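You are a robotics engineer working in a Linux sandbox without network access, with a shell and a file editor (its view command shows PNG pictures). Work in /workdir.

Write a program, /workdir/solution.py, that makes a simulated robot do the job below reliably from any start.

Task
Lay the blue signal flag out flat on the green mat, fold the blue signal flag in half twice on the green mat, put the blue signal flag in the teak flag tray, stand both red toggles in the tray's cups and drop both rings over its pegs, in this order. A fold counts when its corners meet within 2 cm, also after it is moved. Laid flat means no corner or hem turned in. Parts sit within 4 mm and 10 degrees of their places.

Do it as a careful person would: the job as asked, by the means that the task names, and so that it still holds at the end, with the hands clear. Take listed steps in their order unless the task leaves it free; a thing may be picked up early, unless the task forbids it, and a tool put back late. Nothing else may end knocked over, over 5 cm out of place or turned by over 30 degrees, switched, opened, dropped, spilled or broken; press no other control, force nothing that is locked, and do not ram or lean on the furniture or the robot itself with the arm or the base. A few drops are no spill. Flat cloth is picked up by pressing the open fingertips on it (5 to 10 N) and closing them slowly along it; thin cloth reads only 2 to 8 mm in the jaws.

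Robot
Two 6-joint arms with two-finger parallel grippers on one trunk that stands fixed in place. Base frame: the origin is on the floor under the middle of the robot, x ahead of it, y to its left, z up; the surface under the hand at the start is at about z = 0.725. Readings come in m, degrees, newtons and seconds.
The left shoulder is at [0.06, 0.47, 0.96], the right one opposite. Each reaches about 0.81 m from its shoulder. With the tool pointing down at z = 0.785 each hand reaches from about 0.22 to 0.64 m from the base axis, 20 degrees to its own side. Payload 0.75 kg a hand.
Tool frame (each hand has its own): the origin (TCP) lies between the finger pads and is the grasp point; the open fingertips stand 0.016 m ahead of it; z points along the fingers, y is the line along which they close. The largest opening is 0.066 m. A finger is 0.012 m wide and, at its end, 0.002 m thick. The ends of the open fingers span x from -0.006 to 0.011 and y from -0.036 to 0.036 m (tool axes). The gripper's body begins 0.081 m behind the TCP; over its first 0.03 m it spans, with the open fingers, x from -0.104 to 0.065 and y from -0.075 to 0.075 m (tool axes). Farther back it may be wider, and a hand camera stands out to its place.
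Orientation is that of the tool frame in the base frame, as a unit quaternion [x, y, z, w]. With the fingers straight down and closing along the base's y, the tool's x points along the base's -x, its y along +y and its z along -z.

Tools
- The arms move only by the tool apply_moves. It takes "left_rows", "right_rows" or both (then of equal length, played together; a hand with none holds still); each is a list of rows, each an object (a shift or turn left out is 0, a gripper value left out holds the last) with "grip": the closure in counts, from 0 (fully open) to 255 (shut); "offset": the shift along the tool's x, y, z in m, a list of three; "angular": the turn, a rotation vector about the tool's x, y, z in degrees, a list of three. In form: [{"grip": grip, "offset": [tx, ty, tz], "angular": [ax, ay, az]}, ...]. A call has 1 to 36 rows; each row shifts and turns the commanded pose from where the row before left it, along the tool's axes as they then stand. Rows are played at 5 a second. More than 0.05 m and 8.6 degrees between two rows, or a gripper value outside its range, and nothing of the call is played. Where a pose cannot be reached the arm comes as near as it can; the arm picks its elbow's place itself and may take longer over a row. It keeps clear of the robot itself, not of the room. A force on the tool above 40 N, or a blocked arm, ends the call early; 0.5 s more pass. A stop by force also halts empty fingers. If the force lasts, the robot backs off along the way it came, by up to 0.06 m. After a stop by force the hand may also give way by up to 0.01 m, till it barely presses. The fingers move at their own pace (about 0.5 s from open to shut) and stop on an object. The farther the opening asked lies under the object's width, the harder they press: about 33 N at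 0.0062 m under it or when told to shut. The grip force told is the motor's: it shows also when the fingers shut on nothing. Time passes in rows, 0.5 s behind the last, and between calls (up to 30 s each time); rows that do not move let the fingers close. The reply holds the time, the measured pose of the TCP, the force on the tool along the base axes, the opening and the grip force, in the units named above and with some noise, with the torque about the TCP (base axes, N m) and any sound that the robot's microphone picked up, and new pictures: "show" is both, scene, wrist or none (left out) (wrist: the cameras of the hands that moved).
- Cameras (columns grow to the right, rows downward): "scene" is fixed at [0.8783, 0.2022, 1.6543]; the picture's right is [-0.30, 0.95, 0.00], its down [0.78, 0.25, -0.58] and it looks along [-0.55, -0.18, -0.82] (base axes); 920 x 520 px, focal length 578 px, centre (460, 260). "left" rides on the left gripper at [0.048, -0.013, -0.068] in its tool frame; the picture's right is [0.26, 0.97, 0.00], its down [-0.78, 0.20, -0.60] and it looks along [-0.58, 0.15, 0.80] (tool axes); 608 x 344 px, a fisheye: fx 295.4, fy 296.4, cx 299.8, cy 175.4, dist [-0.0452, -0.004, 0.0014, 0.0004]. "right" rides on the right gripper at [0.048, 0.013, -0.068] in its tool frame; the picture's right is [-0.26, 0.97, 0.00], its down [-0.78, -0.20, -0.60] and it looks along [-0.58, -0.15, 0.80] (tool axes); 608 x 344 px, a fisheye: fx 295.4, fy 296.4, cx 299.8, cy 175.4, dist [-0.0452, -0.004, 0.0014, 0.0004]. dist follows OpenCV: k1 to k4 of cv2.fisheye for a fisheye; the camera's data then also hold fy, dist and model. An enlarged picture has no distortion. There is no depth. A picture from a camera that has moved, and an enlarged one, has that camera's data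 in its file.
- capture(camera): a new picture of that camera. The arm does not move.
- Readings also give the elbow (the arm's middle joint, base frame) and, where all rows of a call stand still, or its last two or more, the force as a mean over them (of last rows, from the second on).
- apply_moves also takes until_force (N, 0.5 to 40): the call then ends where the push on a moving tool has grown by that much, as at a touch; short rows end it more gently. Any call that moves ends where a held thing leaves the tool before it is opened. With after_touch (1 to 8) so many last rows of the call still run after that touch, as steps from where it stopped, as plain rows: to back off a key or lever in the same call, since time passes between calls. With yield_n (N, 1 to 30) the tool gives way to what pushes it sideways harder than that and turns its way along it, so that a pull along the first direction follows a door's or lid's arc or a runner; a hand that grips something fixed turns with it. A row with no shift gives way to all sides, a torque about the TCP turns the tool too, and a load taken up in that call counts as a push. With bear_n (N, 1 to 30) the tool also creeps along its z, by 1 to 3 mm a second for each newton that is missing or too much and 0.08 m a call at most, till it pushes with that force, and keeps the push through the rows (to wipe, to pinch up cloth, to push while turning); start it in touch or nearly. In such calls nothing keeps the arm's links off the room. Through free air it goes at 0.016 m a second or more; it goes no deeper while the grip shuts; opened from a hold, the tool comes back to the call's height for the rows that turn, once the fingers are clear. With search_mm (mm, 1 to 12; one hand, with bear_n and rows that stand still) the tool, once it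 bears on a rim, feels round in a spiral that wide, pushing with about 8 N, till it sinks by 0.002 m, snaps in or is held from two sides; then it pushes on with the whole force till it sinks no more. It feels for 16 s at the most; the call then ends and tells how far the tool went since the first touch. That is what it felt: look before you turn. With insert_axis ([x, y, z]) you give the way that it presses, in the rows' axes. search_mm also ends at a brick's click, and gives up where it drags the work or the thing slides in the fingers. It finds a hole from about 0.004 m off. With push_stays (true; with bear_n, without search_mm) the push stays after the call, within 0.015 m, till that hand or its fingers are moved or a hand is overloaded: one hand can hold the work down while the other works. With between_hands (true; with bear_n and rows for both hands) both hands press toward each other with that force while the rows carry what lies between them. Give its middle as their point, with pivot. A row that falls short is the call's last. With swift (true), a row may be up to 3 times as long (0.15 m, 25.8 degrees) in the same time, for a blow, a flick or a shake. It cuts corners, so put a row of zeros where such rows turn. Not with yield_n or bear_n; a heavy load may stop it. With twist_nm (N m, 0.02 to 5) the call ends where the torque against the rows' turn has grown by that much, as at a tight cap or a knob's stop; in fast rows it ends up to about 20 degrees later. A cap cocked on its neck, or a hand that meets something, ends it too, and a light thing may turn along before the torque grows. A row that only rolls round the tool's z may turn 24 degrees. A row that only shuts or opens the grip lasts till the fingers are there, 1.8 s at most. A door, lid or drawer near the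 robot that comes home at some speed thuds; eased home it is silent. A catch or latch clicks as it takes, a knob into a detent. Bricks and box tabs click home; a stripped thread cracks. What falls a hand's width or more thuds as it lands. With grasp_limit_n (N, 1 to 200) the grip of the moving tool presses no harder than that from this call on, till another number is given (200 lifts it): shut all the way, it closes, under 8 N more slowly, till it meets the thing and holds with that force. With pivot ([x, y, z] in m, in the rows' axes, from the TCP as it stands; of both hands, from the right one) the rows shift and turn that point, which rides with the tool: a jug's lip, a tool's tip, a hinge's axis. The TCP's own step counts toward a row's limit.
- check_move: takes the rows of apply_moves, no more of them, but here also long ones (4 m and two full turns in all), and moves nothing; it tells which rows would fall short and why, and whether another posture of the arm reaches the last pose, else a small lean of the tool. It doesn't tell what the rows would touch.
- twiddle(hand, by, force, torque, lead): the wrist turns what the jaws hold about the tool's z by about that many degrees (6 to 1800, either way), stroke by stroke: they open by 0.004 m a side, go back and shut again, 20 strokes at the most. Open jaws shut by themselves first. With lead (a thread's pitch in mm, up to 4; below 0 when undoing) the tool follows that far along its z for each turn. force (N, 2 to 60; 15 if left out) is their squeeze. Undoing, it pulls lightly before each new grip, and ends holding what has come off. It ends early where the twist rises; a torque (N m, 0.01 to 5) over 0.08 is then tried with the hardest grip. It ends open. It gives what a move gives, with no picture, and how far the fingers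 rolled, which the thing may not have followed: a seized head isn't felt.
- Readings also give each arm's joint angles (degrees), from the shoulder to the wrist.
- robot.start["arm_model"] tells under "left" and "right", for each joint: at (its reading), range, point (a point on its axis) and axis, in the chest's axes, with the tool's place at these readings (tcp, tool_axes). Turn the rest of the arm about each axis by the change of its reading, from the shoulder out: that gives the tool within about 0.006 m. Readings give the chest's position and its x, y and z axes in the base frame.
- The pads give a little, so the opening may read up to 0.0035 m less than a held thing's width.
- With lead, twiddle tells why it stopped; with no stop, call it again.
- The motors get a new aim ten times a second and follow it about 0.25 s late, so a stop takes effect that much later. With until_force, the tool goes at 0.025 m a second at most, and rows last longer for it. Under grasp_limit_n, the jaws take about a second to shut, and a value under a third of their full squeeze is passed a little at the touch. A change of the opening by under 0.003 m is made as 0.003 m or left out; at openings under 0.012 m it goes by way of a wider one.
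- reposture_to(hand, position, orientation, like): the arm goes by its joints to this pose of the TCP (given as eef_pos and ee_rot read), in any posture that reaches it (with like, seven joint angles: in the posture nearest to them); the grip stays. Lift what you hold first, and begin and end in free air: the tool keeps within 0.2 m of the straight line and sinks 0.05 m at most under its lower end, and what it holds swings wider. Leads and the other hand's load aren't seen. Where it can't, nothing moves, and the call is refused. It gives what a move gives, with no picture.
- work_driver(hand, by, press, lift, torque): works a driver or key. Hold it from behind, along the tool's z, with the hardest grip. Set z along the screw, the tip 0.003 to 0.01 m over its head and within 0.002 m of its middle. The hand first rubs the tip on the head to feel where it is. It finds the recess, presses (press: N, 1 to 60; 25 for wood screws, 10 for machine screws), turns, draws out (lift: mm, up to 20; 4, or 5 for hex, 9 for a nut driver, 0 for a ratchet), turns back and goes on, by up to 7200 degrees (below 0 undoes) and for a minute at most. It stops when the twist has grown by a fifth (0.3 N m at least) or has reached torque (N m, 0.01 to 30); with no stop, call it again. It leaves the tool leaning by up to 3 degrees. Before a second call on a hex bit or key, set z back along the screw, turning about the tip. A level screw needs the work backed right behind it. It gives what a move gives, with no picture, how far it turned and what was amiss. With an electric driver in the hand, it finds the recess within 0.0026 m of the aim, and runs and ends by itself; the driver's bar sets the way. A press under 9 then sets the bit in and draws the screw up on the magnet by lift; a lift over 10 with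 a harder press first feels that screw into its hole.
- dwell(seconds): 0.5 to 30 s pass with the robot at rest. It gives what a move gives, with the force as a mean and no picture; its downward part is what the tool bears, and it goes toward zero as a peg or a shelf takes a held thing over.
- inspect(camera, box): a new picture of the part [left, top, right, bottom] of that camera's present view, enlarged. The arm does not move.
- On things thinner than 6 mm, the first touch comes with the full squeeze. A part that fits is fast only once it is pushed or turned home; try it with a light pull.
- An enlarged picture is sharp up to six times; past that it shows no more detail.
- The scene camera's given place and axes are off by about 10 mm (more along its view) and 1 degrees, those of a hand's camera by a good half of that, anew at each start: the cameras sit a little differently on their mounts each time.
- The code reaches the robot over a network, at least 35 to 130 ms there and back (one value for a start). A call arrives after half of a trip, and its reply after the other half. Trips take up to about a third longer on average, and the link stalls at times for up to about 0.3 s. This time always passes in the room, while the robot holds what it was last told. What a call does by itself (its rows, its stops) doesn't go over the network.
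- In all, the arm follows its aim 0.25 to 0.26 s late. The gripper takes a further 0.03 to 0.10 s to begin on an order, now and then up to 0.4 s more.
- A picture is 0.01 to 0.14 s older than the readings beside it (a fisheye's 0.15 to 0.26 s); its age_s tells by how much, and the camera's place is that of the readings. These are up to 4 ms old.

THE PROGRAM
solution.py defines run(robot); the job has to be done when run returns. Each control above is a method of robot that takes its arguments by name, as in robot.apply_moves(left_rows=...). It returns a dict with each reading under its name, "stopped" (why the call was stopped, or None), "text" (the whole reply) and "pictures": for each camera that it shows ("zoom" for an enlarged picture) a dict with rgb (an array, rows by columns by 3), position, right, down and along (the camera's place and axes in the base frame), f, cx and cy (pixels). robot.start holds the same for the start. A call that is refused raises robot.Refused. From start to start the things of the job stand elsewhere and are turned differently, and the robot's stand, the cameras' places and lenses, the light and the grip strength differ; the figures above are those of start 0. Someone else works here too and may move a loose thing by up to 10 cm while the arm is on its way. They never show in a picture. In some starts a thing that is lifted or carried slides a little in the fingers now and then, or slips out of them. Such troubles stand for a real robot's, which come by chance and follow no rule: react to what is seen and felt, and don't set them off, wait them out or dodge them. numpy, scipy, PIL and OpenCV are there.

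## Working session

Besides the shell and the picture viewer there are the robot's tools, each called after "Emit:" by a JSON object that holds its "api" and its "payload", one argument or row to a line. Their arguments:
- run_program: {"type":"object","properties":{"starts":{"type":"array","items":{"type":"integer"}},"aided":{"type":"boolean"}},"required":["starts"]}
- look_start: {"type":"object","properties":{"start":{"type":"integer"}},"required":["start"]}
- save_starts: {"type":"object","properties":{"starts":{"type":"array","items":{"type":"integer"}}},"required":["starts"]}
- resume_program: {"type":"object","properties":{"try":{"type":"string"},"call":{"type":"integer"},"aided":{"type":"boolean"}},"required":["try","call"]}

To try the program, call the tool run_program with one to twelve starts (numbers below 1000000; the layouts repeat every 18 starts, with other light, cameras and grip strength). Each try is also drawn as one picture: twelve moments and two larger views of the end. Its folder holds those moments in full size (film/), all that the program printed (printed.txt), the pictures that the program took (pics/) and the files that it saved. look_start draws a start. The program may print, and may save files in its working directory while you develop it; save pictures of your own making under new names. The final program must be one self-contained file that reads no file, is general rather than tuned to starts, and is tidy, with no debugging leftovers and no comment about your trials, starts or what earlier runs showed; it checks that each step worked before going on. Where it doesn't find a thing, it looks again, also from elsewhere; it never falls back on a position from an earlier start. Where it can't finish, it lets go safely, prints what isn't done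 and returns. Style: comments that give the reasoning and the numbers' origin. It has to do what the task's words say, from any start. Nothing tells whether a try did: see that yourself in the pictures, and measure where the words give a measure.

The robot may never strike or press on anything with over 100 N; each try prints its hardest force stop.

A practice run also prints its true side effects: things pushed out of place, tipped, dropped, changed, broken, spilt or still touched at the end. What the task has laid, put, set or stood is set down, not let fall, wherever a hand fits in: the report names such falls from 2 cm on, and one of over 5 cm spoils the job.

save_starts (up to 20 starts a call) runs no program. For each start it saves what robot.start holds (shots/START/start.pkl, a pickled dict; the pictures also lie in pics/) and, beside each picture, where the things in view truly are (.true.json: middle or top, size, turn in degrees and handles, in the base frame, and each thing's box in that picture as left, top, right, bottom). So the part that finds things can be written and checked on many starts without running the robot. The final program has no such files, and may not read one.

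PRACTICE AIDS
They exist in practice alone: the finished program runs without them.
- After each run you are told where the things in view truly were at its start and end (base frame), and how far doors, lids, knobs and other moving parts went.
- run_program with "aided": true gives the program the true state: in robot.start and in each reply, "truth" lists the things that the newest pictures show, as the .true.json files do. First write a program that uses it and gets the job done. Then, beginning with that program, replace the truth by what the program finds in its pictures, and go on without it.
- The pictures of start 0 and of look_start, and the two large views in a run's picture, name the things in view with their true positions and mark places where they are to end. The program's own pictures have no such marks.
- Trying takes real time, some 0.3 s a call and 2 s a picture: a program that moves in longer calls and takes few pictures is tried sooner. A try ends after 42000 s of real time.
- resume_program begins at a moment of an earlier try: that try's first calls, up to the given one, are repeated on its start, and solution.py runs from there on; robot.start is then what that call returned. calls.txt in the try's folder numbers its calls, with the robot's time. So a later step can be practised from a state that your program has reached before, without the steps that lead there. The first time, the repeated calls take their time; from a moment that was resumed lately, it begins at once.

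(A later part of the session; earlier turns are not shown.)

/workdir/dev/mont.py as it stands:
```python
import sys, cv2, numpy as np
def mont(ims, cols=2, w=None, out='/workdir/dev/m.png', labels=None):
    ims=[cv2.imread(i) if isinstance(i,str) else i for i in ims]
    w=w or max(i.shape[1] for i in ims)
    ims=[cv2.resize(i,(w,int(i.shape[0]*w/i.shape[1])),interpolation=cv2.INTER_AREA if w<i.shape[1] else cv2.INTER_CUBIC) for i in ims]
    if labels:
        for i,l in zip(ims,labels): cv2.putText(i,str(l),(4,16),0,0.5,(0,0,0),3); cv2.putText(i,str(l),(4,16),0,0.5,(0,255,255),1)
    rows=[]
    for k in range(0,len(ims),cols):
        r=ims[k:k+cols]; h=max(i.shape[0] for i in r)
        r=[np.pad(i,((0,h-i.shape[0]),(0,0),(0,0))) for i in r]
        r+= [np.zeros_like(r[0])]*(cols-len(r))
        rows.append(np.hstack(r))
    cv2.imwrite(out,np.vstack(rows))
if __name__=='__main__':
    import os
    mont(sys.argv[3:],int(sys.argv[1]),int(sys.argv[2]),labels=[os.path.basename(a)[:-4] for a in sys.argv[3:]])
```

```bash
cd /workdir; ls runs/037_start216/*.jpg | xargs -n1 basename | tr '\n' ' '; python3 dev/mont.py 4 470 $(for s in 216 217 218 219 220 222 223 224 228 230 232; do ls runs/037_start$s/*FOLD2z* | head -1; done)
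```

```text
s01_trayr.jpg s02_trayr.jpg s03_sidesl.jpg s04_sidesr.jpg s05_sidesl.jpg s06_sidesr.jpg s07_rollr.jpg s08_overr.jpg s09_shutr.jpg s10_halfs.jpg s11_FOLD2zr.jpg s12_SQ1l.jpg s13_SQ2l.jpg s14_SQzr.jpg 
```

View /workdir/dev/m.png

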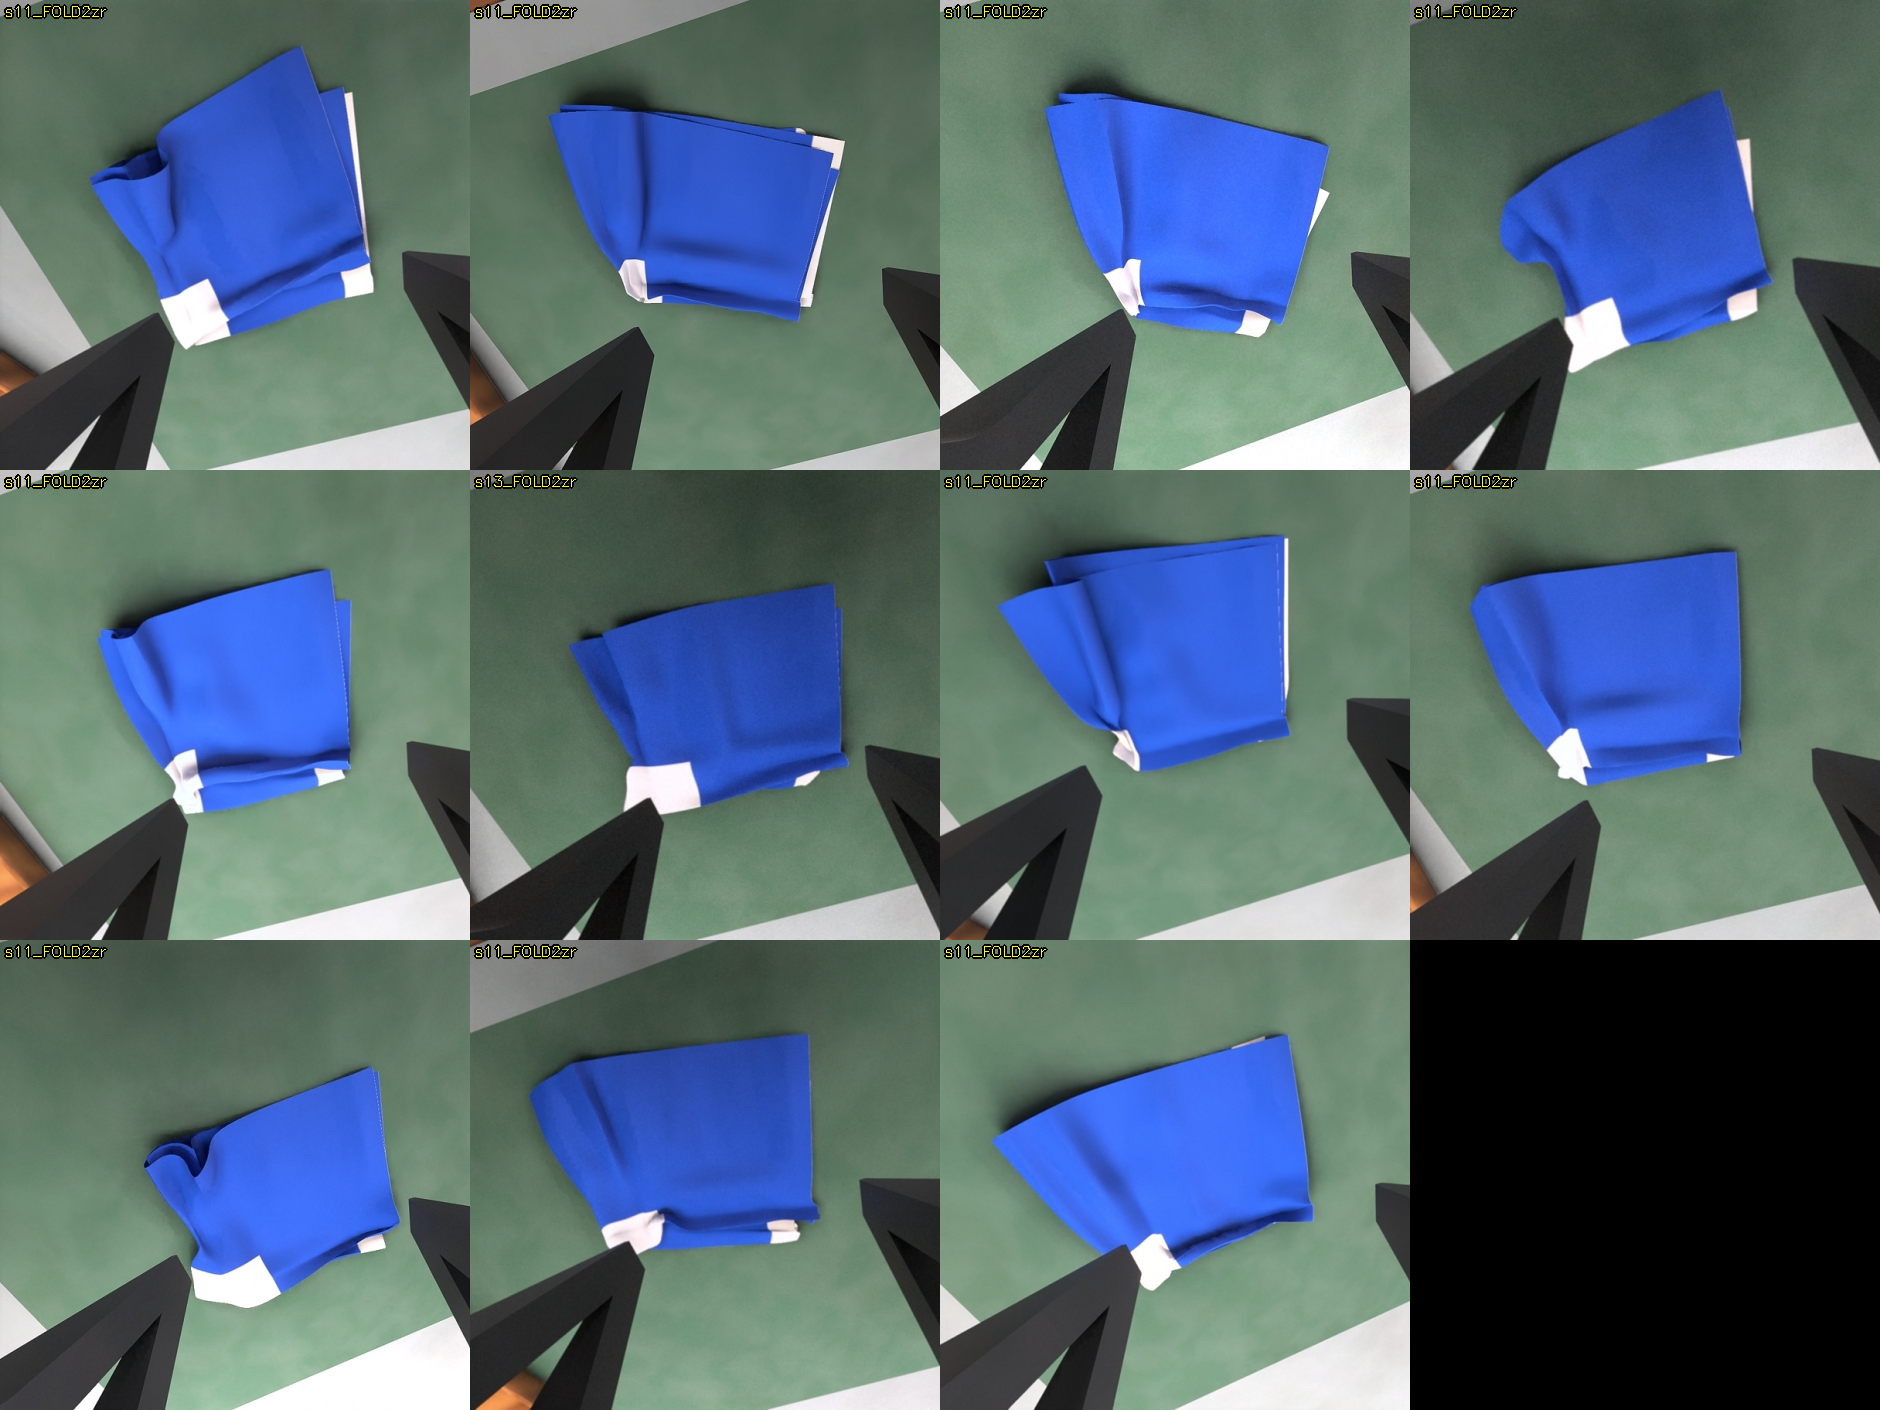

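```bash
cd /workdir; for s in 216 217 218 219 220 221 222 223 224 228 230 232; do f=runs/044_start$s/log.txt; echo "$s $(grep -E 'aim2' $f | tail -1) $(grep -E '^Q FOLD2' $f | cut -c14-24) $(grep -E '^PINCH' $f)"; done; for s in 216 217 218 219 220 221 222 224 232; do f=runs/039_start$s/log.txt; echo "$s $(grep -E 'miss' $f | tail -1) $(grep gathered $f) $(grep -E '^Q FOLD2' $f | cut -c14-24) $(grep -E '^P free' $f | cut -c1-70)"; done; cat dev/tp.py; sed -n 85,160p src/10_geom.py
```

```text
216    aim2 r [-0.4 -0.7  0.5] 0.5 vs truth y -3 yaw -0.9  MAX 83 H 8 PINCH l w1.8 d [129, 117] r w2.1 d [128, 119]
217    aim2 r [-1.8 -0.4  0.4] -0.6 vs truth y -3 yaw -2.2 2 MAX 43 H  PINCH l w1.7 d [121, 117] r w1.7 d [128, 118]
218    aim2 l [-0.6  1.8  1.4] -0.1 vs truth y 0 yaw -1.1 2 MAX 52 H  PINCH l w1.8 d [127, 117] r w2.0 d [136, 117]
219    aim2 r [-0.3  1.6  1.6] 0.7 vs truth y 1 yaw -1.2 5 MAX 24 H  PINCH l w1.9 d [125, 118] r w1.9 d [132, 117]
220    aim2 r [ 0.5 -1.1  0.2] -0.1 vs truth y -5 yaw -2.0 3 MAX 30 H  PINCH l w2.5 d [125, 113] r w2.0 d [129, 120]
221    aim2 r [0.1 0.3 1.1] -0.6 vs truth y 0 yaw -1.2 8 MAX 86 H  PINCH l w2.1 d [124, 119] r w1.7 d [132, 116]
222    aim2 r [0.  0.4 0.8] -0.5 vs truth y 0 yaw -2.3  MAX 39 H 3 PINCH l w1.5 d [130, 116] r w1.5 d [133, 116]
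223    aim2 l [-0.4 -0.1 -0.3] -0.8 vs truth y -6 yaw -2.9  MAX 64 H 6 PINCH l w1.6 d [128, 116] r w1.6 d [130, 121]
224    aim2 r [1.  1.9 0.7] 0.6 vs truth y -2 yaw -1.6 2 MAX 33 H  PINCH l w1.8 d [127, 117] r w2.0 d [135, 119]
228    aim2 l [-1.8  1.  -0.3] 0.7 vs truth y -3 yaw -0.1 8 MAX 50 H  PINCH l w1.8 d [123, 115] r w1.8 d [136, 114]
230    aim2 r [ 1.8 -0.1  0.4] -0.3 vs truth y -3 yaw -1.2  MAX 130 H  PINCH l w1.8 d [124, 119] r w1.9 d [134, 116]
232    aim2 l [-0.1 -0.3 -0.6] 0.3 vs truth y -5 yaw -0.5 3 MAX 84 H  PINCH l w1.6 d [122, 118] r w1.9 d [138, 116]
216    miss r [0.2 0.1] -0.2    gathered [-4, -31, 0] 5 MAX 46 at P free    t103 L short/in/z [2, 6] [11, 15] R [8, -1] [0, 0] at [441, 
217    miss r [-0.9 -1.7] -0.4    gathered [-5, -32, 0] 2 MAX 63 at P free    t59 L short/in/z [0, 14] [2, 16] R [1, -1] [0, 0] at [437, 1
218    miss l [-0.   0.2] 0.4    gathered [0, -30, 0]  MAX 28 at  P free    t57 L short/in/z [-2, 9] [3, 19] R [1, 0] [0, 1] at [447, 21
219    miss r [1.8 1.6] -0.1    gathered [-3, -33, 0]  MAX 20 at  P free    t57 L short/in/z [-5, 11] [3, 12] R [3, -7] [0, 0] at [448, 
220    miss r [2.5 1. ] 0.1    gathered [-1, -34, 0] 3 MAX 21 at P free    t95 L short/in/z [7, 2] [3, 10] R [-2, 3] [0, 0] at [453, 17
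221    miss r [2.  0.9] 0.1    gathered [-4, -32, 0] 6 MAX 38 at P free    t65 L short/in/z [-6, 7] [2, 13] R [-25, -18] [0, 0] at [441
222    miss r [-0.8 -1.1] 0.0    gathered [-3, -34, -1] 3 MAX 27 at P free    t60 L short/in/z [0, 5] [3, 13] R [-6, 2] [0, 0] at [439, 17
224    miss r [1.9 2. ] -0.1    gathered [-1, -31, 0] 5 MAX 23 at P free    t96 L short/in/z [4, 3] [2, 14] R [-8, 2] [0, 0] at [454, 17
232    miss l [-0.1 -2.3] -0.3    gathered [-1, -31, 0] 0 MAX 62 at P free    t60 L short/in/z [-4, 7] [4, 12] R [-1, -1] [0, 0] at [444, 
import sys,glob,pickle,time,re,json; sys.path.insert(0,'/workdir/dev')
from mont import mont
exec('\n\n'.join(open(f).read() for f in sorted(glob.glob('/workdir/src/*.py'))))
NOTE=[]
def dbg(kind,*a):
    if kind=='log': NOTE.append(' '.join(map(str,a)).replace('np.float64',''))
def note():
    s='; '.join(NOTE); NOTE.clear(); return s
def mk(d):
    v=View.__new__(View); v.rgb=d['rgb'].astype(np.float32); v.focal=d['focal']; v.centre=d['centre']; v.dist=d['dist']; v.pose=d['pose']; v.eye=v.pose[:3,3]; return v
np.set_printoptions(suppress=True,linewidth=200,precision=3)
def mm(x): return (np.asarray(x)*1000).round().astype(int).tolist()
def load(run,tags):
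    for d in sorted(glob.glob(f'/workdir/runs/{run}_start*' if len(run)==3 else f'/workdir/runs/{run}')):
        for tag,v,T,off in pickle.load(open(d+'/views.pkl','rb')):
            if tag in tags: yield int(d.split('start')[-1]),tag,mk(v),v,T,np.r_[off,0]
def things(T,name,off): return [(np.array(t['centre'])+off,t) for t in T if t['name']==name]
def tips_of(T):
    return T[:3, 3] + TIP * T[:3, 2]


# ---------------------------------------------------------------- pictures

class View:
    """A picture with its lens and the camera's calibrated pose."""

    def __init__(self, picture, owner, joints=None):
        self.rgb = (np.asarray(picture["rgb"]) * owner.balance).astype(np.float32)
        self.focal = np.array([picture["f"], picture.get("fy", picture["f"])])
        self.centre = np.array([picture["cx"], picture["cy"]]) - 0.5
        self.dist = picture["dist"] if picture.get("model") == "fisheye" else None
        u, _, v = np.linalg.svd(np.array([picture[k] for k in ("right", "down", "along")]).T)
        self.told = frame(u @ v, picture["position"])
        self.owner, self.joints = owner, joints
        self.place()

    def place(self):
        self.pose = self.owner.camera_pose(self.told, self.joints)
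        self.eye = self.pose[:3, 3]

    def _bend(self, angle):
        return 1 + sum(k * angle ** (2 * i + 2) for i, k in enumerate(self.dist))

    def own_rays(self, pixels):
        xy = (np.asarray(pixels, float) - self.centre) / self.focal
        if self.dist is None:
            return unit(np.concatenate([xy, np.ones_like(xy[..., :1])], -1))
        angle = bent = np.linalg.norm(xy, axis=-1, keepdims=True)
        for _ in range(8):
            angle = bent / self._bend(angle)
        return np.concatenate([unit(xy) * np.sin(angle), np.cos(angle)], -1)

    def rays(self, pixels):
        return self.own_rays(pixels) @ self.pose[:3, :3].T

    def on_level(self, pixels, z):
        d = self.rays(pixels)
        return self.eye + d * (z - self.eye[2]) / np.minimum(d[..., 2:], -1e-3)

    def pixels(self, points):
        c = apply(inverse(self.pose), points)
        if self.dist is None:
            return c[..., :2] / np.maximum(c[..., 2:], 1e-3) * self.focal + self.centre
        angle = np.arctan2(np.linalg.norm(c[..., :2], axis=-1, keepdims=True), c[..., 2:])
        return unit(c[..., :2]) * angle * self._bend(angle) * self.focal + self.centre

    def shows(self, points, margin=0):
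        p = self.pixels(points)
        size = np.array(self.rgb.shape[1::-1])
        return np.all((p >= margin) & (p <= size - 1 - margin), axis=-1)


class Plan:
    """A picture redrawn as seen from straight above, on the level z."""

    def __init__(self, view, middle, half, z, step=0.001):
        self.step, self.z = step, z
        self.origin = np.asarray(middle[:2], float) - half
        n = np.round(2 * np.broadcast_to(half, 2) / step).astype(int) + 1
        grid = np.stack(np.meshgrid(np.arange(n[0]), np.arange(n[1])), -1)
        self.points = self.world(grid)
        p = view.pixels(self.points).astype(np.float32)
        self.rgb = cv2.remap(view.rgb, p[..., 0], p[..., 1], cv2.INTER_LINEAR)

    def world(self, cells):
        xy = np.asarray(cells, float) * self.step + self.origin
        return np.concatenate([xy, np.full_like(xy[..., :1], self.z)], -1)

    def cells(self, points):
        return (np.asarray(points, float)[..., :2] - self.origin) / self.step


def sample(image, pixels):
```

```bash
cd /workdir; python3 dev/mont.py 2 900 runs/044_start220/s05_sidesl.jpg runs/044_start220/s06_sidesr.jpg runs/037_start216/s09_shutr.jpg runs/037_start216/s10_halfs.jpg runs/037_start228/s09_shut*.jpg runs/037_start228/s10_halfs.jpg
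```

```text
(no output)
```

View /workdir/dev/m.png

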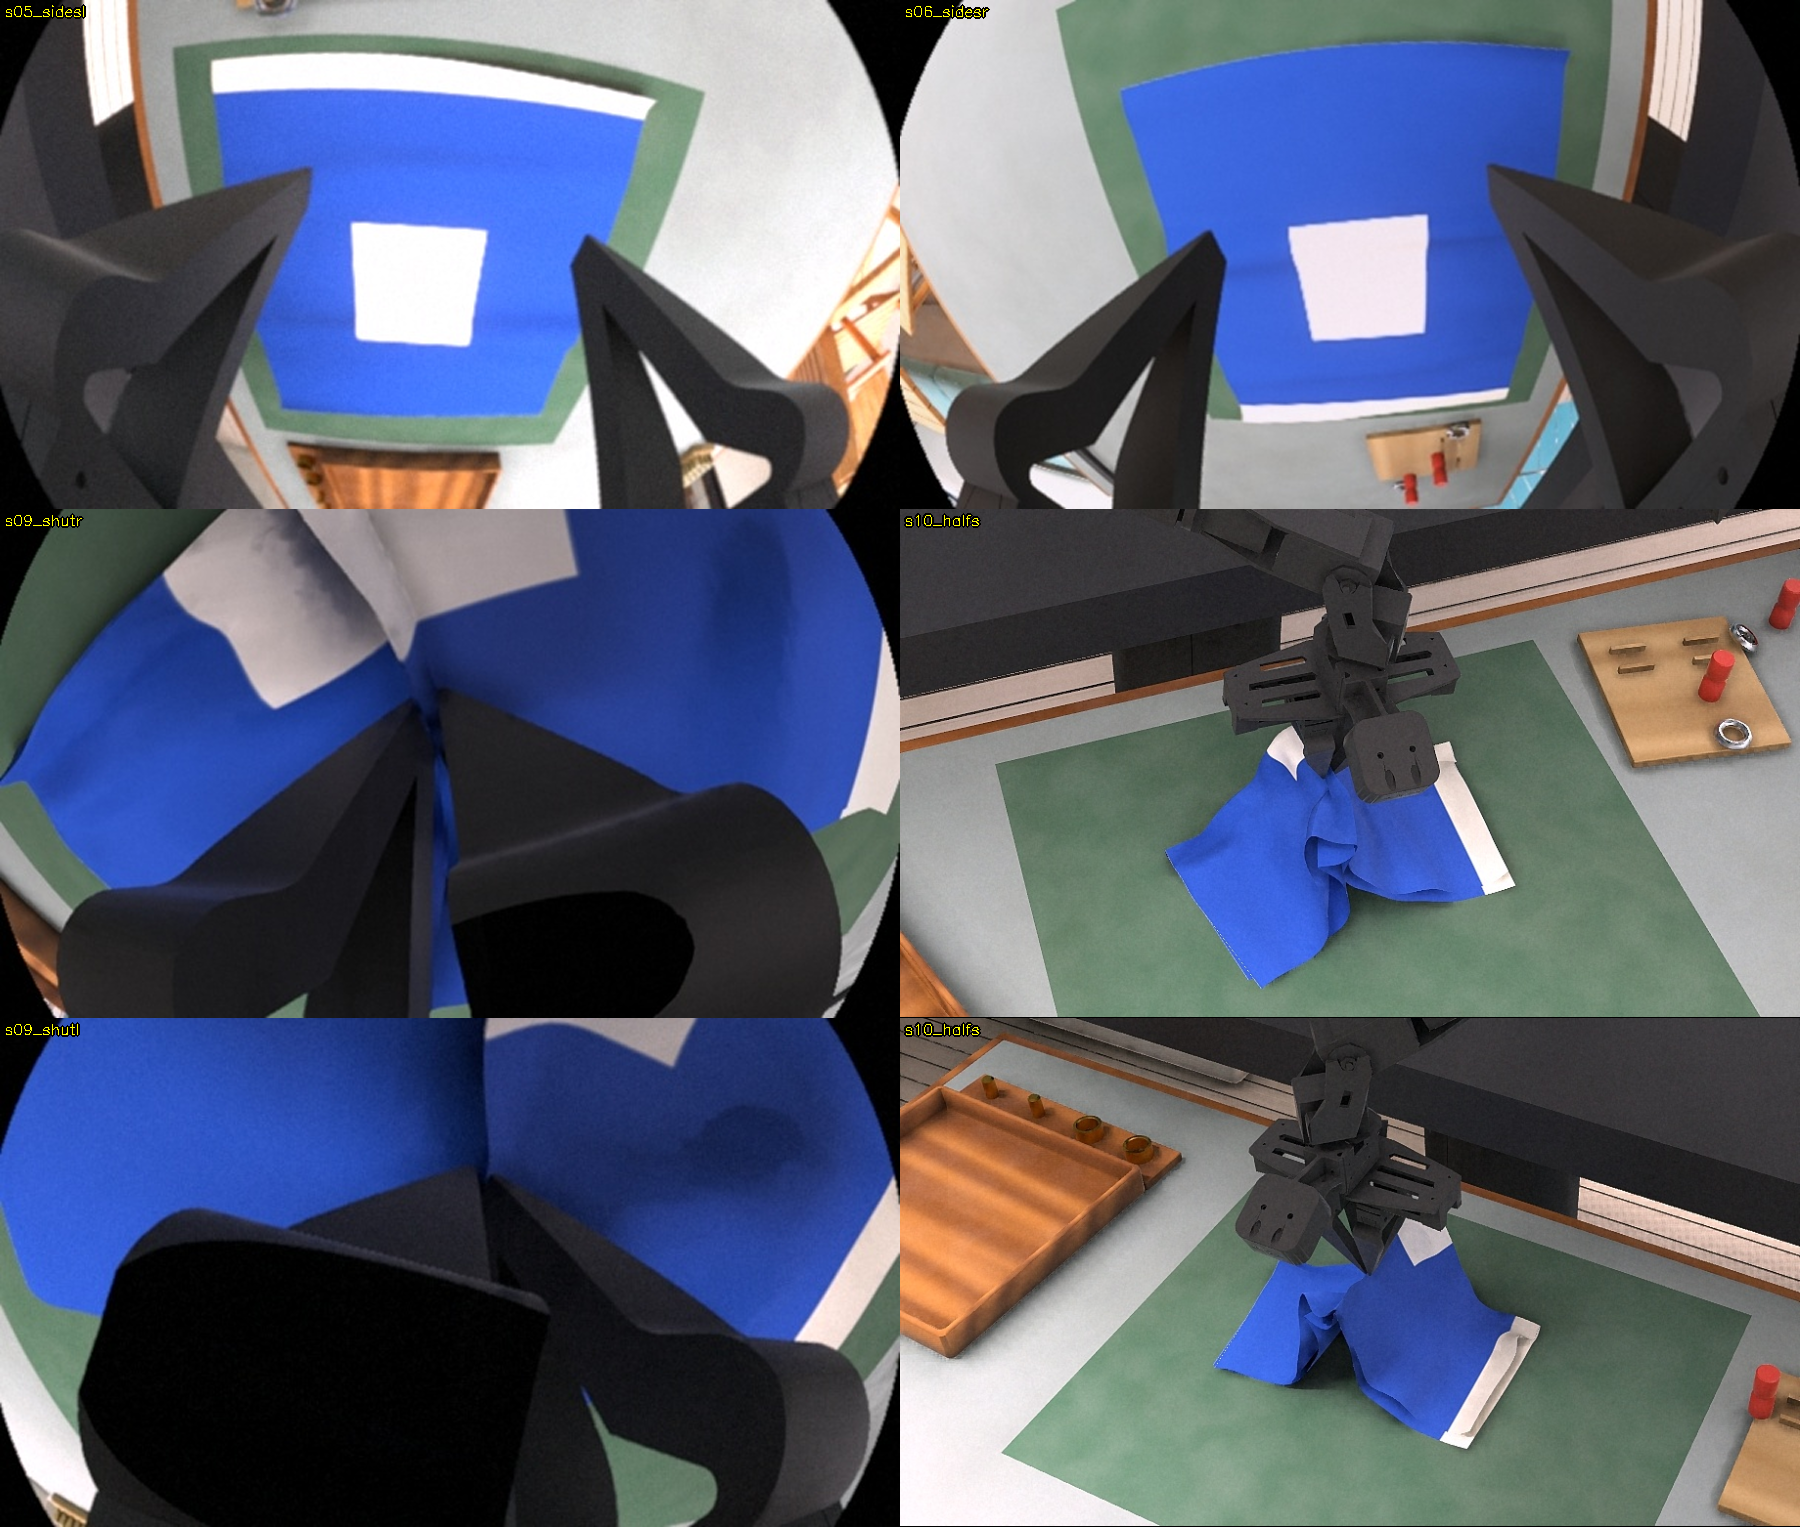

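```bash
cd /workdir; sed -n 60,86p src/10_geom.py; cat src/25_clear.py; cat src/50_tray.py; cat dev/dry7.py; cat dev/fake.py; cat dev/build.py
```

```text
def first_good(values, good):
    """The first of the values that is good, or else the last."""
    return next((v for v in values if good(v)), values[-1])


def at(xy, z):
    return np.array([xy[0], xy[1], z], float)


def attitude(yaw, lean=0.0, roll=0.0):
    """Tool axes for fingers that point down and lean toward the bearing yaw.

    The jaws close square to that bearing, and the hand camera looks along it.
    """
    fingers_down = np.diag([-1.0, 1.0, -1.0])
    return Rotation.from_euler("ZYX", [yaw, -lean, roll], degrees=True).as_matrix() @ fingers_down


def tips_at(point, R):
    """The tool pose that puts the middle of the fingertips on a point."""
    return frame(R, np.asarray(point, float) - TIP * R[:, 2])


def tips_of(T):
    return T[:3, 3] + TIP * T[:3, 2]
# ---------------------------------------------------------------- reach and clearance

REACH = 0.588                          # the longest stretch of an arm that still leaves it nimble
PLATFORM = np.array([0.18, 0.835])     # front and top of the robot's own platform, as pictured
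# The hand as boxes (low corner, high corner) in tool axes, measured in pictures:
# rail, body and wrist, stalk, the box on it, and the camera.
HAND_BOXES = np.array([
    [[-0.028, -0.076, -0.100], [0.028, 0.076, -0.074]],
    [[-0.030, -0.028, -0.225], [0.030, 0.028, -0.074]],
    [[-0.070, -0.020, -0.140], [-0.030, 0.020, -0.100]],
    [[-0.110, -0.026, -0.138], [-0.064, 0.026, -0.094]],
    [[0.028, -0.026, -0.094], [0.063, 0.026, -0.066]]])


def finger_points(opening):
    """Points along the edges of both fingers, which widen and thicken from tip to root."""
    return np.array([[0.0025 + sx * (0.006 + 0.022 * s), sy * (opening / 2 + t * (0.002 + 0.025 * s)),
                      TIP - 0.075 * s]
                     for s in np.linspace(0, 1, 9) for sx in (-1, 1) for sy in (-1, 1) for t in (0, 1)])


BODY_POINTS = np.array([low + share * (high - low) for low, high in HAND_BOXES
                        for share in itertools.product(np.linspace(0, 1, 4), repeat=3)])


def platform_gap(T):
    p = apply(T, BODY_POINTS)
    return np.maximum(p[:, 0] - PLATFORM[0], p[:, 2] - PLATFORM[1]).min()


def hand_gap(A, B):
    """The least distance between the bodies of two hands."""
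    def one_way(T):
        p = apply(T, BODY_POINTS)[:, None]
        out = np.maximum(HAND_BOXES[:, 0] - p, p - HAND_BOXES[:, 1])
        return np.linalg.norm(np.maximum(out, 0), axis=-1).min()
    return min(one_way(inverse(A) @ B), one_way(inverse(B) @ A))
# ---------------------------------------------------------------- moving the tray

def resting_place(arm):
    """Out of the other hand's way and out of the scene camera's view of the mat."""
    return tips_at([0.29, arm.side * 0.36, TABLE + 0.16], attitude(0, 0))


def retire(rig, arms):
    away = {arm: resting_place(arm) for arm in arms
            if np.linalg.norm((arm.pose - resting_place(arm))[:3, 3]) > 0.02}
    if away:
        rig.travel(away)


def lookout(arm, target, distance, yaw, lean=0.0):
    """The pose from which the hand camera sees the target just clear of the fingertips."""
    sight = unit([-0.30, arm.side * 0.12, 0.95])
    for tilt in range(0, 40, 3):
        R = tilted(attitude(yaw, lean), -heading(arm.outward(target)), tilt)
        T = frame(R, target - R @ (sight * distance + [0.048, -arm.side * 0.013, -0.068]))
        if arm.stretch(T) < REACH - 0.02:
            break
    return T


class TrayKeeper:
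    """Knows where the tray is, slides it aside for the work and brings it back afterwards."""

    def __init__(self, rig):
        self.rig, self.tray = rig, None
        self.moved = np.zeros(3)       # by the robot; what others do to it is theirs to answer for

    def find(self, closely=True):
        """Look for the tray afresh, and refine what the scene camera shows by the right hand's."""
        rig, arm = self.rig, self.rig.right
        scene = rig.look(rig.scene)
        tray = rough_tray(scene) or self.tray
        if tray is None or closely:
            places = [(0.4, -0.33), (0.4, -0.45)] if tray is None else [tray.world([-0.03, 0, 0])] * 2
            for place, yaw in zip(places, (0, 60)):
                view = rig.peer({arm: lookout(arm, at(place, TABLE), 0.3, yaw, -5)}, jaws={arm: JAW})[arm]
                dbg('keep', rig, 'tray', view)
                guess = tray or rough_tray(view)
                found = guess and (guess.seen([scene, view]) or guess.seen([view]))
                if found:
                    break
            else:
                raise Trouble("the tray is not to be found")
            tray = found
        self.tray = tray
        dbg('tray', rig, tray)
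        return tray

    def slide(self, change):
        """Take the tray by its right wall and change its place (x, y, turn) by so much."""
        rig, arm = self.rig, self.rig.right
        for _ in range(3):
            before = self.tray
            grasps = [tips_at(tray.world([0.02, -0.122, 0.016]), attitude(tray.yaw))
                      for tray in (before, Tray(before.place + change))]
            rig.travel({arm: shifted(grasps[0], UP * 0.03)}, jaws={arm: 0.03})
            rig.move({arm: grasps[0]}, 0.06)
            rig.hold([arm], 3, jaws={arm: 0})
            dbg('arm', rig, 'wall', arm)
            # The wall is 6 mm thick.
            if arm.width > 0.002:
                rig.move({arm: grasps[1]}, 0.07)
            dbg('arm', rig, 'slid', arm)
            rig.hold([arm], 2, jaws={arm: 0.024})
            self.tray = Tray(before.place + change)
            done = self.find().place - before.place
            self.moved, change = self.moved + done, change - done
            if np.linalg.norm(change[:2]) < 0.018 and abs(change[2]) < np.radians(12):
                return
        raise Trouble("the tray does not slide as it should")

    def make_room(self, near, right):
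        """Clear the flag's place, given by its near and right hems, and the way to the pegs."""
        corners = self.tray.world(Tray.BODY)
        rim = np.linspace(corners[:, None], corners[None], 12).reshape(-1, 3)
        # Beside the near corners the tilted right hand needs 75 mm, elsewhere 30 mm do.
        gaps = np.where(rim[:, 0] < near + 0.13, 0.075, 0.03)
        aside = min(0.0, np.min(right - gaps - rim[:, 1]))
        # Over a peg the hand camera has to stay 25 mm clear of the robot's platform.
        sockets = self.tray.world(np.vstack([Tray.CUPS, Tray.PEGS]))
        ahead = max(0.0, PLATFORM[0] + 0.088 - sockets[:, 0].min())
        if np.hypot(ahead, aside) > 0.008:
            self.slide(np.array([ahead, aside - 0.005 * (aside < 0), 0.0]))

    def put_back(self):
        if np.linalg.norm(self.moved[:2]) > 0.025 or abs(self.moved[2]) > np.radians(15):
            self.find()
            self.slide(-self.moved)
import sys,os; st=int(sys.argv[1]); d=f'/tmp/fake_start{st}'; os.makedirs(d,exist_ok=True); os.chdir(d); sys.path[:0]=['/workdir','/workdir/dev']
import solution as S, numpy as np
from fake import Fake
f=Fake(st); f.S=S; f.arms={h:S.Arm(h,f.start) for h in('left','right')}
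for a in f.arms.values(): a.felt=0
f.start['stopped']=f.r['stopped']=None
S.STIFFNESS=S.STIFFNESS*1e4; S.STICTION=S.STICTION*1e-3; S.bear=lambda *a:None
y=float(sys.argv[2])
S.choose_place=lambda rig,mat: np.array([0.27,y])
def lf(rig,mat,place):
    c=S.corners_from([S.at([0.42+w[0]*0.15,y+w[1]*0.189],0.725) for w in S.DIAGONALS]); S.view_sides(rig,c); return c
S.lay_flat=lf
class K:
    def __init__(s,r): s.tray=S.Tray([0.4,y-0.38,0.2])
    def find(s): return s.tray
    def make_room(s,*a): pass
S.TrayKeeper=K
S.Corner.seen=lambda s,*a,**k:s; S.Corner.upper=lambda s,v:None
ff=S.folded_flag
def folded(rig,m):
    try: ff(rig,m)
    except S.Trouble: pass
    return np.array([[m[0]+a,m[1]+b,0.737] for a in np.arange(-.07,.07,.005) for b in np.arange(-.09,.09,.005)])
S.folded_flag=folded
S.Arm.width=property(lambda s:0.002,lambda s,v:None)
S.run(f); print(''.join(l for l in open('log.txt') if not l.startswith(('Q ','P ','PINCH','     stroke','   V'))))
"""A kinematic stand-in for syntax/reach checks: replays pictures, moves perfectly."""
import pickle,sys,os,numpy as np,json
from scipy.spatial.transform import Rotation as Rot
class Fake:
    class Refused(Exception): pass
    def __init__(s,start):
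        s.start=pickle.load(open(f'/workdir/shots/{start}/start.pkl','rb')); s.start['truth']=json.load(open(f'/workdir/shots/{start}/pics/000_scene.true.json'))['things']; s.r=dict(s.start)
    def apply_moves(s,**k):
        r=dict(s.r)
        for h in('left','right'):
            p=np.array(r[h+'_eef_pos']);R=Rot.from_quat(r[h+'_ee_rot']);rows=k.get(h+'_rows',[]); assert len(rows)<=36
            for w in rows:
                assert np.linalg.norm(w['offset'])<=0.05*(3 if k.get('swift') else 1) and np.linalg.norm(w['angular'])<=8.6*(3 if k.get('swift') else 1) and 0<=w.get('grip',0)<=255,w
                p=p+R.apply(w['offset']);R=R*Rot.from_rotvec(w['angular'],degrees=True); r['t']+=0.2/len([x for x in k if x.endswith('rows')])
                a=s.arms[h]; q,ok=a.solve(s.S.frame(R.as_matrix(),p),np.radians(r[h+'_joint angles'])[a.real]); 
                if not ok: print('unreachable',h,p)
                J=np.zeros(7);J[a.real]=np.degrees(q);r[h+'_joint angles']=J
                if 'grip' in w: r[h+'_grip_width']=0.066*(1-w['grip']/255)
            r[h+'_eef_pos']=p;r[h+'_ee_rot']=R.as_quat(); r[h+'_ft_force']=[0,0,s.arms[h].felt]
        r['t']+=0.5; s.r=r; return r
    def capture(s,camera): return s.r
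    def inspect(s,camera,box): return {'pictures':{'zoom':s.start['pictures'][camera]}}
if __name__=='__main__':
    st=int(sys.argv[1]); d=f'/tmp/fake_start{st}'; os.makedirs(d,exist_ok=True); os.chdir(d); sys.path.insert(0,'/workdir')
    import solution as S
    f=Fake(st%18); f.S=S; f.arms={h:S.Arm(h,f.start) for h in('left','right')}
    for a in f.arms.values(): a.felt=0
    S.STIFFNESS=S.STIFFNESS*1e4; S.STICTION=S.STICTION*1e-3; S.bear=lambda *a:None
    def cal(rig):
        for a in rig.arms: a.fingers=None
        return S.Mat(*f.start['truth'][1]['top'][:2],0)
    S.FAKE=True; S.calibrate=cal; S.load_cal=lambda rig,*a,**k: cal(rig); S.run(f); print('t',f.r['t'])
"""build.py [experiment.py ...]: solution.py = src/*.py (+ dev helpers + experiment); without arguments dbg() lines are dropped"""
import sys,glob,re
s='\n\n'.join(open(f).read() for f in sorted(glob.glob('/workdir/src/*.py')))
clean=re.sub(r'(?m)^ *dbg\(.*\n','',s)
open('/workdir/dev/sol.py','w').write(clean)
if len(sys.argv)>1: s+='\n\n'+open('/workdir/dev/devtools.py').read()+'\n\n'+'\n\n'.join(open(f).read() for f in sys.argv[1:])
else: s=clean
open('/workdir/solution.py','w').write(s)
compile(s,'solution.py','exec')
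```

```bash
cd /workdir; cat src/45_flag_sight.py; sed -n 1,40p src/46_tray_sight.py
```

```text
# ---------------------------------------------------------------- seeing the flag

FLAG = np.array([0.300, 0.378])    # depth and width of the spread flag, measured
HOIST = 0.024                      # width of the white strip along its left hem
# The corners' order: near left, near right, far right, far left.
DIAGONALS = np.array([[-1, 1, 0], [-1, -1, 0], [1, -1, 0], [1, 1, 0]])


class Border:
    """Where the flag ends in a picture: points on the table, with outward normals.

    White is much like the grey table, so it counts as flag only on a given mat.
    """

    def __init__(self, view, middle, half, step, mat=None):
        plan = Plan(view, middle, half, TABLE + 0.001, step)
        rgb = smooth(plan.rgb)
        cloth, green = is_blue(rgb), is_green(rgb)
        if mat is not None and green.any():
            white = ~green & (rgb.min(2) > 0.95 * np.median(rgb[green, 1]))
            cloth = closed(cloth | white & mat.covers(plan.points, 0.003), 3)
        cloth = sum(blobs(opened(cloth, 1), 3e-4 / step ** 2), np.zeros(cloth.shape))
        p, n = edges(smooth(255 * cloth, 1.5), 20)
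        inside, outside = (sample(rgb, p + n * d / step) for d in (0.005, -0.005))
        # Where the black robot lies outside, it only hides the flag.
        free = is_green(outside) | (outside[:, 0] > 0.6 * inside[:, 2])
        self.points = plan.world(p[free]) * [1, 1, 0] + TABLE * UP
        self.normals = np.c_[-n[free], np.zeros(free.sum())]
        self.step = step

    def extreme(self, way):
        return self.points[np.argmax(self.points @ way)] if len(self.points) else None

    def hem(self, start, along, out, length, within):
        """The hem that runs about so from start, as (point, direction), or None."""
        s, d = (self.points - start) @ along, (self.points - start) @ out
        keep = (self.normals @ out > 0.85) & (s > 0.005) & (s < length) & (np.abs(d) < within)
        s, d = s[keep], d[keep]
        if len(s) < 5:
            return None
        # Of all slopes up to 11 degrees, take the line that has most points within 1.5 mm.
        offsets = np.sort(d - np.linspace(-0.2, 0.2, 21)[:, None] * s)
        votes = np.array([np.searchsorted(o, o + 0.003) - np.arange(len(o)) for o in offsets])
        i, j = np.unravel_index(np.argmax(votes), votes.shape)
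        on = np.abs(d - (i - 10) * 0.02 * s - offsets[i, j] - 0.0015) < 0.002
        if on.sum() * self.step < max(0.012, 0.2 * length):
            return None
        s, d = s[on], d[on]
        # A short piece tells little about the slope, which then stays as expected.
        slope = np.mean((s - s.mean()) * d) / (s.var() + 0.008 ** 2)
        return start + (d.mean() - slope * s.mean()) * out, unit(along + slope * out)


class Corner:
    """A corner of the flag, with the directions in which its side hem and cross hem leave it."""

    def __init__(self, point, along, inward):
        self.point, self.along, self.inward = at(point, TABLE), unit(along), unit(inward)

    def spot(self, along, inward, height=0.0):
        return self.point + along * self.along + inward * self.inward + height * UP

    def seen(self, view, within=0.025, lengths=(0.1, 0.1)):
        """This corner as the picture shows it, where the lines of its hems cross; or None.

        A curled tip misleads, so the lines are better than the tip itself.
        """
        strip = HOIST if self.inward[1] < 0 else 0.0
        border = Border(view, self.spot(0.04, 0.04 + strip), 0.1, 0.0007)
        start = self.spot(0, strip)
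        side = border.hem(start, self.along, -self.inward, lengths[0], within)
        cross = border.hem(start, self.inward, -self.along, lengths[1], within)
        if side is None or cross is None:
            return None
        steps = np.linalg.solve(np.c_[side[1], -cross[1]][:2], (cross[0] - side[0])[:2])
        return Corner(side[0] + steps[0] * side[1] - strip * cross[1], side[1], cross[1])

    def upper(self, view):
        """Where an upper layer's corner lies inside this one, as (along, inward), or None.

        The cut edge of a side hem shows as a hairline: pale on blue, and blue on white.
        """
        white = self.inward[1] < 0
        s, d = np.meshgrid(np.arange(-0.004, 0.06, 0.0002),
                           np.arange(-0.004, HOIST - 0.006 if white else 0.022, 0.0002))
        points = self.spot(s[..., None], d[..., None], 0.003)
        rgb = smooth(sample(view.rgb, view.pixels(points)), 0.8)
        r, g, b = channels(rgb)
        tint = (b - r) / b if white else r / b
        ground = cv2.morphologyEx(tint, cv2.MORPH_OPEN, disc(4))
        if white:
            cloth = (ground < 0.15) & ~is_green(rgb) & (g > 0.5 * np.percentile(g, 90))
        else:
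            cloth = (ground < 0.5) & (b > 0.5 * np.percentile(b, 90))
        hair = (tint - ground > 0.045) & ~grown(~closed(cloth, 3), 4)
        lines = [part & hair for part in blobs(grown(hair, 3))]
        lines = [line for line in lines if np.hypot(np.ptp(s[line]), np.ptp(d[line])) > 0.007]
        if not lines:
            return None
        line = np.any(lines, axis=0)
        end = line & (s < s[line].min() + 0.001)
        return np.array([s[end].min(), d[end].mean()])


def corners_from(points):
    """The four corners of a quadrilateral, given as points in the usual order."""
    return [Corner(points[i], points[3 - i] - points[i], points[i ^ 1] - points[i]) for i in range(4)]


def rough_flag(rig, mat):
    """The flag's corners from the scene camera, as its farthest points along the diagonals."""
    border = Border(rig.look(rig.scene), (0.48, 0.0), np.array([0.29, 0.48]), 0.002, mat)
    if len(border.points) < 100:
        return None
    return corners_from([border.extreme(way) for way in DIAGONALS])
# ---------------------------------------------------------------- seeing rigid things

class Outline:
    """The rim of a mask in a picture, as points where its rays meet the table."""

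    def __init__(self, view, mask, is_ground, depth=0.0):
        """Only those rims count behind which the mask goes on for the given depth."""
        p, n = edges(smooth(255 * mask, 1.2), 25)
        size = np.array(mask.shape[::-1])
        keep = np.all((p > 5) & (p < size - 6), axis=1) & is_ground(sample(smooth(view.rgb), p - 4 * n))
        points = view.on_level(p, TABLE)
        if depth:
            along = unit(view.on_level(p + n[:, ::-1] * [-1, 1], TABLE) - points)
            keep &= sample(mask * 1.0, view.pixels(points + depth * np.cross(UP, along))) > 0.5
        self.points = points[keep][::2, :2]
        self.eye = view.eye

    def misses(self, body):
        """How far each point lies outside the shadow that a convex body casts from the camera."""
        shadow = self.eye + (body - self.eye) * ((TABLE - self.eye[2]) / (body[:, 2:] - self.eye[2]))
        hull = shadow[cv2.convexHull(shadow[:, :2].astype(np.float32), returnPoints=False)[:, 0], :2]
        normals = unit((np.roll(hull, -1, 0) - hull)[:, ::-1] * [1, -1])
        return (self.points @ normals.T - np.sum(hull * normals, 1)).max(1)


def fit_body(outlines, body, guess, scales):
    """The numbers for which body(numbers) fits the outlines, and the share of points that agree."""
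    def misses(x):
        return np.concatenate([o.misses(body(x)) for o in outlines])
    x = np.array(guess, float)
    if len(misses(x)) < 15:
        return x, 0.0
    for scale in scales:
        x = least_squares(misses, x, loss="cauchy", f_scale=scale, x_scale="jac", max_nfev=25).x
    return x, np.mean(np.abs(misses(x)) < 2 * scales[-1])


def box_corners(low, high):
    return np.array(list(itertools.product(*zip(low, high))), float)
```

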